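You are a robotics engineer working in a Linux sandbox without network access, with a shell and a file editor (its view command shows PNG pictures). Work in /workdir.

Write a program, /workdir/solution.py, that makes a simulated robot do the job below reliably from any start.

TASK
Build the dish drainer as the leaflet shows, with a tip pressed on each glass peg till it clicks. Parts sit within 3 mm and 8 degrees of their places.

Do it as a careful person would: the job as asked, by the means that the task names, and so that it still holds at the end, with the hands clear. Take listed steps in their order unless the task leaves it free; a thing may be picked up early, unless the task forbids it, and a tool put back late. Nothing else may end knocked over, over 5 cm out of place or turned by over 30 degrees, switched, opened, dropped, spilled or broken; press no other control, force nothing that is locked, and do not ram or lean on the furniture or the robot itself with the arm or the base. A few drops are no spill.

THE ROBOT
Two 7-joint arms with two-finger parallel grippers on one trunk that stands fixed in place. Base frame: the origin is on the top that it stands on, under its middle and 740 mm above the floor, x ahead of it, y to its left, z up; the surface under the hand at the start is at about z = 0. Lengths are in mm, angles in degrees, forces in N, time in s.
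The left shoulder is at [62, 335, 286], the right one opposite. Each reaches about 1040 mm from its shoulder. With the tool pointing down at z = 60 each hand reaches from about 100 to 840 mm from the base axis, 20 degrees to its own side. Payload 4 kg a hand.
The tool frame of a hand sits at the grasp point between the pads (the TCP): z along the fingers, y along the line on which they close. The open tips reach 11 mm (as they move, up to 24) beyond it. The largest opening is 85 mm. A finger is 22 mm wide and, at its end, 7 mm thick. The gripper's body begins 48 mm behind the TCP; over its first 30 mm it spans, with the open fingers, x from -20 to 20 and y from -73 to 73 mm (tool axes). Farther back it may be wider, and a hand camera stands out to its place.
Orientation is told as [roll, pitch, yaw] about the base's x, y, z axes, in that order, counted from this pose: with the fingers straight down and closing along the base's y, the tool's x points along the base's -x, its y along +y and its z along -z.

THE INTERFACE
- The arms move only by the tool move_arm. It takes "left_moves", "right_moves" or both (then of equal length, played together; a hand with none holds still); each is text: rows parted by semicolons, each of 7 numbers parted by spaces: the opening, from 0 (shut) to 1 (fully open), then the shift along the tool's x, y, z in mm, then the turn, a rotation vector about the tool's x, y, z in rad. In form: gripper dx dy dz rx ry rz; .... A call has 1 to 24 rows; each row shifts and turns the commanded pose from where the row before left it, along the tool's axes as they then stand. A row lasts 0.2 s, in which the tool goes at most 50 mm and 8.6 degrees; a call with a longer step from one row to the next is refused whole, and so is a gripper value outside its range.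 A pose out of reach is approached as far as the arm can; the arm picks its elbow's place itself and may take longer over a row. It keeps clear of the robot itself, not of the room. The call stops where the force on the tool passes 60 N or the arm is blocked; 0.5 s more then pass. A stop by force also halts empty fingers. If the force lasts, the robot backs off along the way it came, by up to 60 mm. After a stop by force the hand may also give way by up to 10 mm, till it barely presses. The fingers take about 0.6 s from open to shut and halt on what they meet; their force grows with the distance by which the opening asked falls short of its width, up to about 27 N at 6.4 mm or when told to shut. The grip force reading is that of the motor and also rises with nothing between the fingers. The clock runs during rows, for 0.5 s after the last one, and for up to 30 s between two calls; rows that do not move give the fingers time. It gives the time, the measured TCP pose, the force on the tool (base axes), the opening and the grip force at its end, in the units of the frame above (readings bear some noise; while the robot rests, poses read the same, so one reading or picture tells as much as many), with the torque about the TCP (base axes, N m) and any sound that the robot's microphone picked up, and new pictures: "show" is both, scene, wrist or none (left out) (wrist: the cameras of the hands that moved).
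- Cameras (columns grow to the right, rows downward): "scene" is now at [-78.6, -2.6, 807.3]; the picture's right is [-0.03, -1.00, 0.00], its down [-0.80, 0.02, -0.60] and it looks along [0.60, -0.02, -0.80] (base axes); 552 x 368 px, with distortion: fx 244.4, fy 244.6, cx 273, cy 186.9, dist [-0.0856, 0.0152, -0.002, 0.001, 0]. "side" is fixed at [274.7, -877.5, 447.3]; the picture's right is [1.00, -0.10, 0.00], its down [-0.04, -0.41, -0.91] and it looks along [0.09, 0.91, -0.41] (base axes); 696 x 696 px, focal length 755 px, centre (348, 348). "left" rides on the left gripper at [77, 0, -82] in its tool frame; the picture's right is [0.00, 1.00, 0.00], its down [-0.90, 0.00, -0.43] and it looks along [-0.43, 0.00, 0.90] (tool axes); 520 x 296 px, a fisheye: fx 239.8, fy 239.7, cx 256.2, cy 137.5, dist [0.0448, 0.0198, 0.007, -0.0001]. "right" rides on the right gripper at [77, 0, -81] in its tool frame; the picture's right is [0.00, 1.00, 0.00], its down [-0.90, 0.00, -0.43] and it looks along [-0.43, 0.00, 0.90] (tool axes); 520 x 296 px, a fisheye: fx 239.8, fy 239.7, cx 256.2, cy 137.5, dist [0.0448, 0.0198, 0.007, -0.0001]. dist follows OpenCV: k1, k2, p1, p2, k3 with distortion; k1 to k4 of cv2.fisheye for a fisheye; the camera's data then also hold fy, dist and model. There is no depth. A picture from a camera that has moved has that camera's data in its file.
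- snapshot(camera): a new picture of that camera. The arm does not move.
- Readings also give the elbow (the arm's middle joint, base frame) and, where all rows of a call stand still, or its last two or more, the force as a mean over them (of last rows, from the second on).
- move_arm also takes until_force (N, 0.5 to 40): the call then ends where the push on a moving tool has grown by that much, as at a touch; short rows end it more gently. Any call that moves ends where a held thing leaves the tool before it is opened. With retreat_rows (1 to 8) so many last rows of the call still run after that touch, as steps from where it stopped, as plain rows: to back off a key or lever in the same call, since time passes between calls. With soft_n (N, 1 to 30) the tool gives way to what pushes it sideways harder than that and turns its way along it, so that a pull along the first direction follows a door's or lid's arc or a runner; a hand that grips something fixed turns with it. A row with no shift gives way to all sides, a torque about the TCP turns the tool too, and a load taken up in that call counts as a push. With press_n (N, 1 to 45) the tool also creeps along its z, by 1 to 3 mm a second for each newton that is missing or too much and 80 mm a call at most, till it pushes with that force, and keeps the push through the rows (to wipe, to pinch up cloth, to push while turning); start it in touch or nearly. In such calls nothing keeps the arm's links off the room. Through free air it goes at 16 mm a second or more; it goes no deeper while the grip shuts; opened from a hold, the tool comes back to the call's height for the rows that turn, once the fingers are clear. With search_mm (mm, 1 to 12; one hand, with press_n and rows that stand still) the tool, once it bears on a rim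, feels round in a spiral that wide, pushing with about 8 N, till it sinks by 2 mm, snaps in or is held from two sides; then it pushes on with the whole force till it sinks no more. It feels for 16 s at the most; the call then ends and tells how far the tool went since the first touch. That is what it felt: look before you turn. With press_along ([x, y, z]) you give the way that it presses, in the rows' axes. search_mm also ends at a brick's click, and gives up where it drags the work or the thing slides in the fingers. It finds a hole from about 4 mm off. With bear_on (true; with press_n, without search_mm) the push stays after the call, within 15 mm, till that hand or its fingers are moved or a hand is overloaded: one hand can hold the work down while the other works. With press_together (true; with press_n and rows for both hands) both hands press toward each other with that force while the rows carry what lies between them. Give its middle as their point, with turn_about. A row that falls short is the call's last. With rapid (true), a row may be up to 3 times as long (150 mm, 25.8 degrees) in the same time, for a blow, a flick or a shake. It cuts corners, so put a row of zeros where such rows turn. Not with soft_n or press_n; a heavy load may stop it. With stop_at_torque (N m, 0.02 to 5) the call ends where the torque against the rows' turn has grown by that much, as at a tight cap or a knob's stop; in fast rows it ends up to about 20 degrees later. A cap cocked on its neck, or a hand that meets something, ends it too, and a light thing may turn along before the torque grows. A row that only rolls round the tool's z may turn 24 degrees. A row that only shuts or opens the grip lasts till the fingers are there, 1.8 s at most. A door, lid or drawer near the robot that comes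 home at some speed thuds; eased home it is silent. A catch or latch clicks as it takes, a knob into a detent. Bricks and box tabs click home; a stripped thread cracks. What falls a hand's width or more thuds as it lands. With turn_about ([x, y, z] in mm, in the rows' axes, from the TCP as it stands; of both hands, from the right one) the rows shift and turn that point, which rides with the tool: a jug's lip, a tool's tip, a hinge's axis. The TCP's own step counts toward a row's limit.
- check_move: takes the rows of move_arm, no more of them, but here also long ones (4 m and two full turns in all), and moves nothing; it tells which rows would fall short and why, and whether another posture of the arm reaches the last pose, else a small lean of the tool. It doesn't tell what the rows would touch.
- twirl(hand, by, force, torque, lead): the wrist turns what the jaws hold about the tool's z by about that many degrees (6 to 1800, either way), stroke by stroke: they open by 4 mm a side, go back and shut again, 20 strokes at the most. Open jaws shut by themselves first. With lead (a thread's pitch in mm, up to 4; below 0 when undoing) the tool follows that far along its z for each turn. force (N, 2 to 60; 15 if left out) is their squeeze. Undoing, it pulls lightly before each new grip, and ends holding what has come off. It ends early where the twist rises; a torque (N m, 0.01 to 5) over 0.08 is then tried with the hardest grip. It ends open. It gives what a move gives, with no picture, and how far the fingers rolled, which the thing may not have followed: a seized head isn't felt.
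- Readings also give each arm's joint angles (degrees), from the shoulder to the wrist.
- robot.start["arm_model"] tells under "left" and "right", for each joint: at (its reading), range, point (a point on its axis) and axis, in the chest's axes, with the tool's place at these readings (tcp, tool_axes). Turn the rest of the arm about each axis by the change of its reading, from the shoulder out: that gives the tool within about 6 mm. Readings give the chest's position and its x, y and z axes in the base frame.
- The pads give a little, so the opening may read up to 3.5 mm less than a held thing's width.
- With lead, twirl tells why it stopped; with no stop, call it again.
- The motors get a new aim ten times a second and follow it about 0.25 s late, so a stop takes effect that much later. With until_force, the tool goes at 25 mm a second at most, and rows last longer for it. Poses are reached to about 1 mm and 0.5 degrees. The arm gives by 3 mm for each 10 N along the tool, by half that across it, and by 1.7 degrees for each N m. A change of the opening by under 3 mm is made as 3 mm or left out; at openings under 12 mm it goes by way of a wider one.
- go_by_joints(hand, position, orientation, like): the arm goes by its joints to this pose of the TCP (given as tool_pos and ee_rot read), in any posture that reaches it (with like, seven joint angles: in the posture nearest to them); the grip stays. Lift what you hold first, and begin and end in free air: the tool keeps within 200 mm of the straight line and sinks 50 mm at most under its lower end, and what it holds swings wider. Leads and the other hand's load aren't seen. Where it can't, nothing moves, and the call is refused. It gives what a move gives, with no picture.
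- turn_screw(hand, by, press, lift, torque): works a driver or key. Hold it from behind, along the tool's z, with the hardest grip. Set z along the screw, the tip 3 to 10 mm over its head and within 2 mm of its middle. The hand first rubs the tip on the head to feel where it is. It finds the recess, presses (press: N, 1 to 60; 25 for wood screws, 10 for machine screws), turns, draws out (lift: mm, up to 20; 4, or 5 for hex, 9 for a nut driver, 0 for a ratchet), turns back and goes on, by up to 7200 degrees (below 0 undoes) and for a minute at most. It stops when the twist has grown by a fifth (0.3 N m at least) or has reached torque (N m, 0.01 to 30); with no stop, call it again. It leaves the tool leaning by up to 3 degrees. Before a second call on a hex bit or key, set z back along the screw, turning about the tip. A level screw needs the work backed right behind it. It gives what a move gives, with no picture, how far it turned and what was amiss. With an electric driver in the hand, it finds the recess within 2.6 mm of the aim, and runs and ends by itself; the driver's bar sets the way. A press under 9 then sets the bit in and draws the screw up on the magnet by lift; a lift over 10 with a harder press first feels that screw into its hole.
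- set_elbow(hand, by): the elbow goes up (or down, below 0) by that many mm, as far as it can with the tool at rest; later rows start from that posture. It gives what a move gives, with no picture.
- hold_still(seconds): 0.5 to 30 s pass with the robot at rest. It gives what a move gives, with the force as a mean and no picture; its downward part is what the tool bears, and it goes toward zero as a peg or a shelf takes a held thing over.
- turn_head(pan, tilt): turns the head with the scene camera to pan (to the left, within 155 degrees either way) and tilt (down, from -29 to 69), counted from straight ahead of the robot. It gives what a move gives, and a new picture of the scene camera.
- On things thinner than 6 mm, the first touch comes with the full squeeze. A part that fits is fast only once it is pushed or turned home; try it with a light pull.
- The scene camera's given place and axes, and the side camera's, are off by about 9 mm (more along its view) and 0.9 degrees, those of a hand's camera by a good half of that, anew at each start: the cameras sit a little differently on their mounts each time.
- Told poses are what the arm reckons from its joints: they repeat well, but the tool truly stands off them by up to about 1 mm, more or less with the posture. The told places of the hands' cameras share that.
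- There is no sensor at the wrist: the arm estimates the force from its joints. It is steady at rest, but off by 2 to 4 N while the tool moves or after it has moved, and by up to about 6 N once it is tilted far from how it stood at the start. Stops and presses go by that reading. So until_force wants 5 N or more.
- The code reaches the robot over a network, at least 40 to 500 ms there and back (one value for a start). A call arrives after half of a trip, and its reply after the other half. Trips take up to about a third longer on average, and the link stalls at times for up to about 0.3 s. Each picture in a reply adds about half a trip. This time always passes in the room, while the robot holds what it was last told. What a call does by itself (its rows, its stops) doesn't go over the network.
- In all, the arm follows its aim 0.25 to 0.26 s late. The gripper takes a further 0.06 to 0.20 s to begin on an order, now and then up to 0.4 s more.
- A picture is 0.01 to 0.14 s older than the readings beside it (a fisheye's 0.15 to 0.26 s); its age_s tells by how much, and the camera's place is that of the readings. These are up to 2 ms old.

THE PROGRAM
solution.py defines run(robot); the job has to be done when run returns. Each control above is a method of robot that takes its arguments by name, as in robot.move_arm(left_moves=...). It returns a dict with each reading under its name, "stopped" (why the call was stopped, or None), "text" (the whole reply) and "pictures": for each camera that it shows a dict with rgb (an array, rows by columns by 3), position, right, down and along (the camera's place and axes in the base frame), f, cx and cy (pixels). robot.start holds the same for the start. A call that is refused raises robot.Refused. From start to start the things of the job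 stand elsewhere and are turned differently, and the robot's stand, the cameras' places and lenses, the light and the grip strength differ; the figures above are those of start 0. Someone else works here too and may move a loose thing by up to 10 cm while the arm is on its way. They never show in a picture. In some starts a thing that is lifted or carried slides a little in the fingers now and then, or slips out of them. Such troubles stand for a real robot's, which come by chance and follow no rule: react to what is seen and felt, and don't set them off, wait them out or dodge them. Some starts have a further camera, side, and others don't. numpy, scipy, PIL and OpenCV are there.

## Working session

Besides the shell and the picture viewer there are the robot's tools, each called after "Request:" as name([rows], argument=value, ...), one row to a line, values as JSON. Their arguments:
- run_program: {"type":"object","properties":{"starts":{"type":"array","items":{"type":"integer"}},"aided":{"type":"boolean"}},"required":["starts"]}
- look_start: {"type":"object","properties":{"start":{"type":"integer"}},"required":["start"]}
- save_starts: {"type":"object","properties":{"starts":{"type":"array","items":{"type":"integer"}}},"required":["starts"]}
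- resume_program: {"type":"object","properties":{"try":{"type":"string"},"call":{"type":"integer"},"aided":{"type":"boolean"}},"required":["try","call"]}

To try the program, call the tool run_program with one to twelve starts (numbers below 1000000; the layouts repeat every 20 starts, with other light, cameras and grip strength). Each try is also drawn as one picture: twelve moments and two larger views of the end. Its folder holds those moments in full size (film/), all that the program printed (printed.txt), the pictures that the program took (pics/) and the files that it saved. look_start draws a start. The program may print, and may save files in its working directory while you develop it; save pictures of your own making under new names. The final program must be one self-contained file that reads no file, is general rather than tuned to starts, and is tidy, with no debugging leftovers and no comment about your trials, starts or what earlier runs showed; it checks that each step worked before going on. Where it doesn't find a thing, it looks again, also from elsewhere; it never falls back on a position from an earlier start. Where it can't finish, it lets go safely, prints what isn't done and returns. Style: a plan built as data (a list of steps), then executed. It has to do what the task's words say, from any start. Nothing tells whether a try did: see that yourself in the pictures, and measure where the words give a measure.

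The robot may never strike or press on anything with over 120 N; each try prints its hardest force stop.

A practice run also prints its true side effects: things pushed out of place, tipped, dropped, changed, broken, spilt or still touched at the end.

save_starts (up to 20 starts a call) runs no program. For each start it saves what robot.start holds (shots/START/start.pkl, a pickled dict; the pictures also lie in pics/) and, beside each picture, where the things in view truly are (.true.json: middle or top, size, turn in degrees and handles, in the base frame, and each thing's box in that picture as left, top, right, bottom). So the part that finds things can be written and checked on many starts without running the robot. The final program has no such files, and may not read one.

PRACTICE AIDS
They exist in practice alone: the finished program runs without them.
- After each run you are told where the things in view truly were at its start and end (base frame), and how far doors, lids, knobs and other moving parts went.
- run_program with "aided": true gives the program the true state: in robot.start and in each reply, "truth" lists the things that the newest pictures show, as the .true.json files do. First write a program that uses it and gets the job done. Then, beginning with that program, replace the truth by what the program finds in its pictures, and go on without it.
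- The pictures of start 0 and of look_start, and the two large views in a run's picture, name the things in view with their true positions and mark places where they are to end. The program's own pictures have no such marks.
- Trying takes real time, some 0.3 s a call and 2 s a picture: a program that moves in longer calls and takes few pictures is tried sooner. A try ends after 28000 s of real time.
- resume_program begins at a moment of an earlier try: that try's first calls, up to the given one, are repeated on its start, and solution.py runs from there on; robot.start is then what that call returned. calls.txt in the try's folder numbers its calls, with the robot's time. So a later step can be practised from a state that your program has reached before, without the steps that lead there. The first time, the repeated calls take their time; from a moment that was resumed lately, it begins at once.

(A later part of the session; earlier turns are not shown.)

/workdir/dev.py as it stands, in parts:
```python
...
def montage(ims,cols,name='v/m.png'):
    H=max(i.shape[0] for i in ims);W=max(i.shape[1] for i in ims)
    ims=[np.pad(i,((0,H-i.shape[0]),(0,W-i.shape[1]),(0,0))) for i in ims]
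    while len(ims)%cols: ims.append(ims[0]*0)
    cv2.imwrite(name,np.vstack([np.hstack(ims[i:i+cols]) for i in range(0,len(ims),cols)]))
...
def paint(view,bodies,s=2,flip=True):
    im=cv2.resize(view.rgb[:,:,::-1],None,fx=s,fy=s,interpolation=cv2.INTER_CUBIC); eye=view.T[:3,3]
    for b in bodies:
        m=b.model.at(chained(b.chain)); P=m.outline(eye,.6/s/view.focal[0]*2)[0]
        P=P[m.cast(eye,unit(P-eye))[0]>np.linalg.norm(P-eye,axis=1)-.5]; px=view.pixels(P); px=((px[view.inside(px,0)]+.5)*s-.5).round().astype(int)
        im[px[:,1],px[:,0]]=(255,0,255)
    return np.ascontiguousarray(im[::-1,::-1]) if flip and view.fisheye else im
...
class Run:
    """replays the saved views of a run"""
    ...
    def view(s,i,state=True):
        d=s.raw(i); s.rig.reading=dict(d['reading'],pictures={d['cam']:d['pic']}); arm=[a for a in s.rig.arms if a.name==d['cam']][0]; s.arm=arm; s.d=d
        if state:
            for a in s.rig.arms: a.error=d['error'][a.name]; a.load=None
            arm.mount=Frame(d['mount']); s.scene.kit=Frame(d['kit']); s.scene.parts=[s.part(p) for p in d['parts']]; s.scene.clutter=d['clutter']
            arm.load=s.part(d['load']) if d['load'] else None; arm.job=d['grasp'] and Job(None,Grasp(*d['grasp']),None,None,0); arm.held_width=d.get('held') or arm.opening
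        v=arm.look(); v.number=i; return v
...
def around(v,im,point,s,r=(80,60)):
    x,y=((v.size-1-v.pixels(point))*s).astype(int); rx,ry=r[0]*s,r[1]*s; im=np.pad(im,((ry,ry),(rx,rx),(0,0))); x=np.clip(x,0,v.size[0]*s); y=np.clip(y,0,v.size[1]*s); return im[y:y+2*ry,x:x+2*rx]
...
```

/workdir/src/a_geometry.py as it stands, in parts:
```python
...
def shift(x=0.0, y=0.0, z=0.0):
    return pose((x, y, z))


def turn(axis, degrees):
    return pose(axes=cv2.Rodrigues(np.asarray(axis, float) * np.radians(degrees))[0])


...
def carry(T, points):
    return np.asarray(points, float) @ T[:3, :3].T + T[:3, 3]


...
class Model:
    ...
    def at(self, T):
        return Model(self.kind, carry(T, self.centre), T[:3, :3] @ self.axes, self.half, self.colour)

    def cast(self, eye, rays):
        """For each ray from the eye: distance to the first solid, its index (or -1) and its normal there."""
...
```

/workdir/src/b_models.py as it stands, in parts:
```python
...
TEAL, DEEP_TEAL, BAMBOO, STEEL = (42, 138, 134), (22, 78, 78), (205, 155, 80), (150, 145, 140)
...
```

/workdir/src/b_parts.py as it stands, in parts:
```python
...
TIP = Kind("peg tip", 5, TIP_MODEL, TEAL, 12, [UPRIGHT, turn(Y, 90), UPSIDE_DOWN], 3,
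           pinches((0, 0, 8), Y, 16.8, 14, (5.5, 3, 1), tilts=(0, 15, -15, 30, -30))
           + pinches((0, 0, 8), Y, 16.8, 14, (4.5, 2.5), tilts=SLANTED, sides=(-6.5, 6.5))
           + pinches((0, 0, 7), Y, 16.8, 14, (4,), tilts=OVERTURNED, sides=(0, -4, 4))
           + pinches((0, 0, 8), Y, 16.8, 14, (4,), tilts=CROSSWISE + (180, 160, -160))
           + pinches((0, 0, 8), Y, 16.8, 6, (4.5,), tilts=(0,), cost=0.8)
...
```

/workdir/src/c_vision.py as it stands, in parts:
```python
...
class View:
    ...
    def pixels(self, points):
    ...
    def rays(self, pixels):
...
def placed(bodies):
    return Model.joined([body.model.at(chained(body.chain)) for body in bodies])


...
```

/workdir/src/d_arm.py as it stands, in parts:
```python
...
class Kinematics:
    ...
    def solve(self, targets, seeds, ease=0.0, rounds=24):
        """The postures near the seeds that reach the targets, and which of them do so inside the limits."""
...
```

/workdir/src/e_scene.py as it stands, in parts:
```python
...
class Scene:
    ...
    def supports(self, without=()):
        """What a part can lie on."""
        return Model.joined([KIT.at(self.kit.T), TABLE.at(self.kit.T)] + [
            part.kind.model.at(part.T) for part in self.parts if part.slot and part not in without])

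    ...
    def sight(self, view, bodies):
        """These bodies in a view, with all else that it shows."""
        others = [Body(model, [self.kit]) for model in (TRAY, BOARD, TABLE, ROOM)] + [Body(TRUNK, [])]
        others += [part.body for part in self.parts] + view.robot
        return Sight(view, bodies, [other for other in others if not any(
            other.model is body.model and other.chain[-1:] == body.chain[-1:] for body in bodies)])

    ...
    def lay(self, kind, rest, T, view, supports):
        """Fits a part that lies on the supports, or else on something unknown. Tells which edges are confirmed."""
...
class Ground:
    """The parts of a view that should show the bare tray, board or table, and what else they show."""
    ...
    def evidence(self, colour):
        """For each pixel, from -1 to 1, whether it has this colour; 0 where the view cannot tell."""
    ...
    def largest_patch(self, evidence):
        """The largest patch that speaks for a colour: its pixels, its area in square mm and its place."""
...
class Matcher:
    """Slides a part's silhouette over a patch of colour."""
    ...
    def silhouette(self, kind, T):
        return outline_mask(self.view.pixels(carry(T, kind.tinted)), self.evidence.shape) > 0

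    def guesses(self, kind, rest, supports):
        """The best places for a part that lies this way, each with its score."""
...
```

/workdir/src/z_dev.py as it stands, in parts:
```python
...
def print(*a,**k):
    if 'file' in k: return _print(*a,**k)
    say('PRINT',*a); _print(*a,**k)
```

View /workdir/v/m.png

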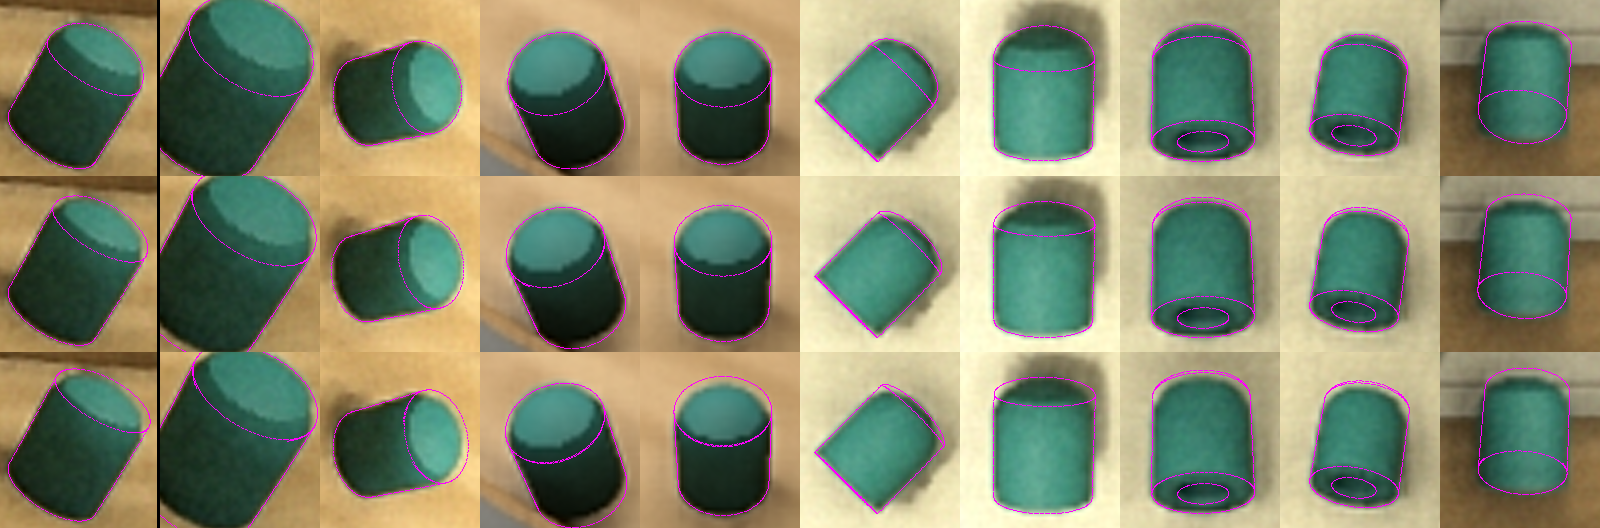

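```bash
cd /workdir && export OMP_NUM_THREADS=1 OPENBLAS_NUM_THREADS=1 && cat > t22.py <<'EOF'
from dev import *
S=pickle.load(open('tipset.pkl','rb')); Rs={}
cache=[]
for k,(run,i,m,dist,tilt,ang) in enumerate(S):
    if 90<k<115 or k==61: continue
    R=Rs.get(run) or Rs.setdefault(run,Run(run)); v=R.view(i); sc=R.scene
    sc.parts=[p for p in sc.parts if not(p.kind is TIP and np.linalg.norm(p.middle-m)<14)]
    g=Ground(v,placed(sc.sight(v,[]).others)); ev=g.evidence(TEAL)
    near=np.zeros(ev.shape,np.uint8); cv2.circle(near,tuple(int(x) for x in v.pixels(m)),int(20*240/dist),1,-1)
    patch,area,spot=g.largest_patch(np.where(near,ev,-1))
    if patch is None or area<70: print(k,'no patch'); continue
    M=Matcher(v,ev,patch); sup=sc.supports(); hyp=[]
    for r,rest in enumerate(TIP.rests):
        gs=M.guesses(TIP,rest,sup)
        if r==1 and gs: gs=gs+[(0,shift(*carry(gs[0][1],TIP.middle))@turn(Z,a)@shift(*-carry(gs[0][1],TIP.middle))@gs[0][1]) for a in (60,120,240,300)]
        for s,T in gs:
            p,hits=sc.lay(TIP,rest,T,v,sup); cov=M.silhouette(TIP,p.T); px=np.argwhere(cov)[:,::-1]
            mod=TIP.model.at(p.T); d,idx,n=mod.cast(v.T[:3,3],v.rays(px))
            hyp.append(dict(r=r,T=p.T,hits=hits,ev=ev[cov],obs=v.smooth[cov],shown=(d<g.distance[cov]+3),open=g.open[cov],idx=idx,n=n,img=np.ascontiguousarray(around(v,paint(v,[p.body],3),m,3,(20,20)))))
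    cache.append(dict(k=k,hyp=hyp,patch=patch.sum(),dist=dist,ang=ang))
pickle.dump(cache,open('tiphyp.pkl','wb')); print(len(cache))
EOF
time python3 t22.py
cat > t23.py <<'EOF'
from dev import *
C=pickle.load(open('tiphyp.pkl','rb'))
def score(h,sig=0.1,lam=1.0):
    ok=h['shown']&h['open']; 
    if ok.sum()<20: return -1e3
    alb=TIP.model.colour[h['idx'][ok],1]/TEAL[1]; n=h['n'][ok]; obs=h['obs'][ok,1]
    A=alb[:,None]*np.column_stack([np.ones(len(n)),n]); c0=np.array([.4,0,0,.6])
    obs=obs/np.median(obs/np.maximum(A@c0,.05))
    c=c0+np.linalg.solve(A.T@A/len(A)+0.03*np.eye(4),A.T@(obs-A@c0)/len(A))
    cost=np.minimum(((obs-A@c)/sig)**2/4,1)
    e=np.where(alb<.5,1,h['ev'][ok])
    return (e-lam*cost).sum()
ims=[]
for c in C:
    if not c['hyp']: continue
    s=np.array([score(h)/c['patch']+0.25*(2*h['hits'].sum()-len(h['hits']))/max(len(x['hits']) for x in c['hyp']) for h in c['hyp']]); b=s.argmax(); hb=c['hyp'][b]
    rival=max([x for x,h in zip(s,c['hyp']) if h['T'][:3,2]@hb['T'][:3,2]<.8] or [0])
    im=hb['img'].copy(); cv2.putText(im,f"{c['k']} {'ULD'[hb['r']]} {s[b]:.2f}",(2,12),0,.42,(0,255,255),1); cv2.putText(im,f"{s[b]-rival:.2f} d{c['dist']:.0f}",(2,116),0,.42,(0,255,255) if s[b]-rival>.1 else (0,0,255),1); ims.append(im)
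montage(ims,15)
EOF
python3 t23.py
```

```text
60 no patch
82 no patch
127
real	1m27.964s
user	1m5.816s
sys	0m24.334s
```

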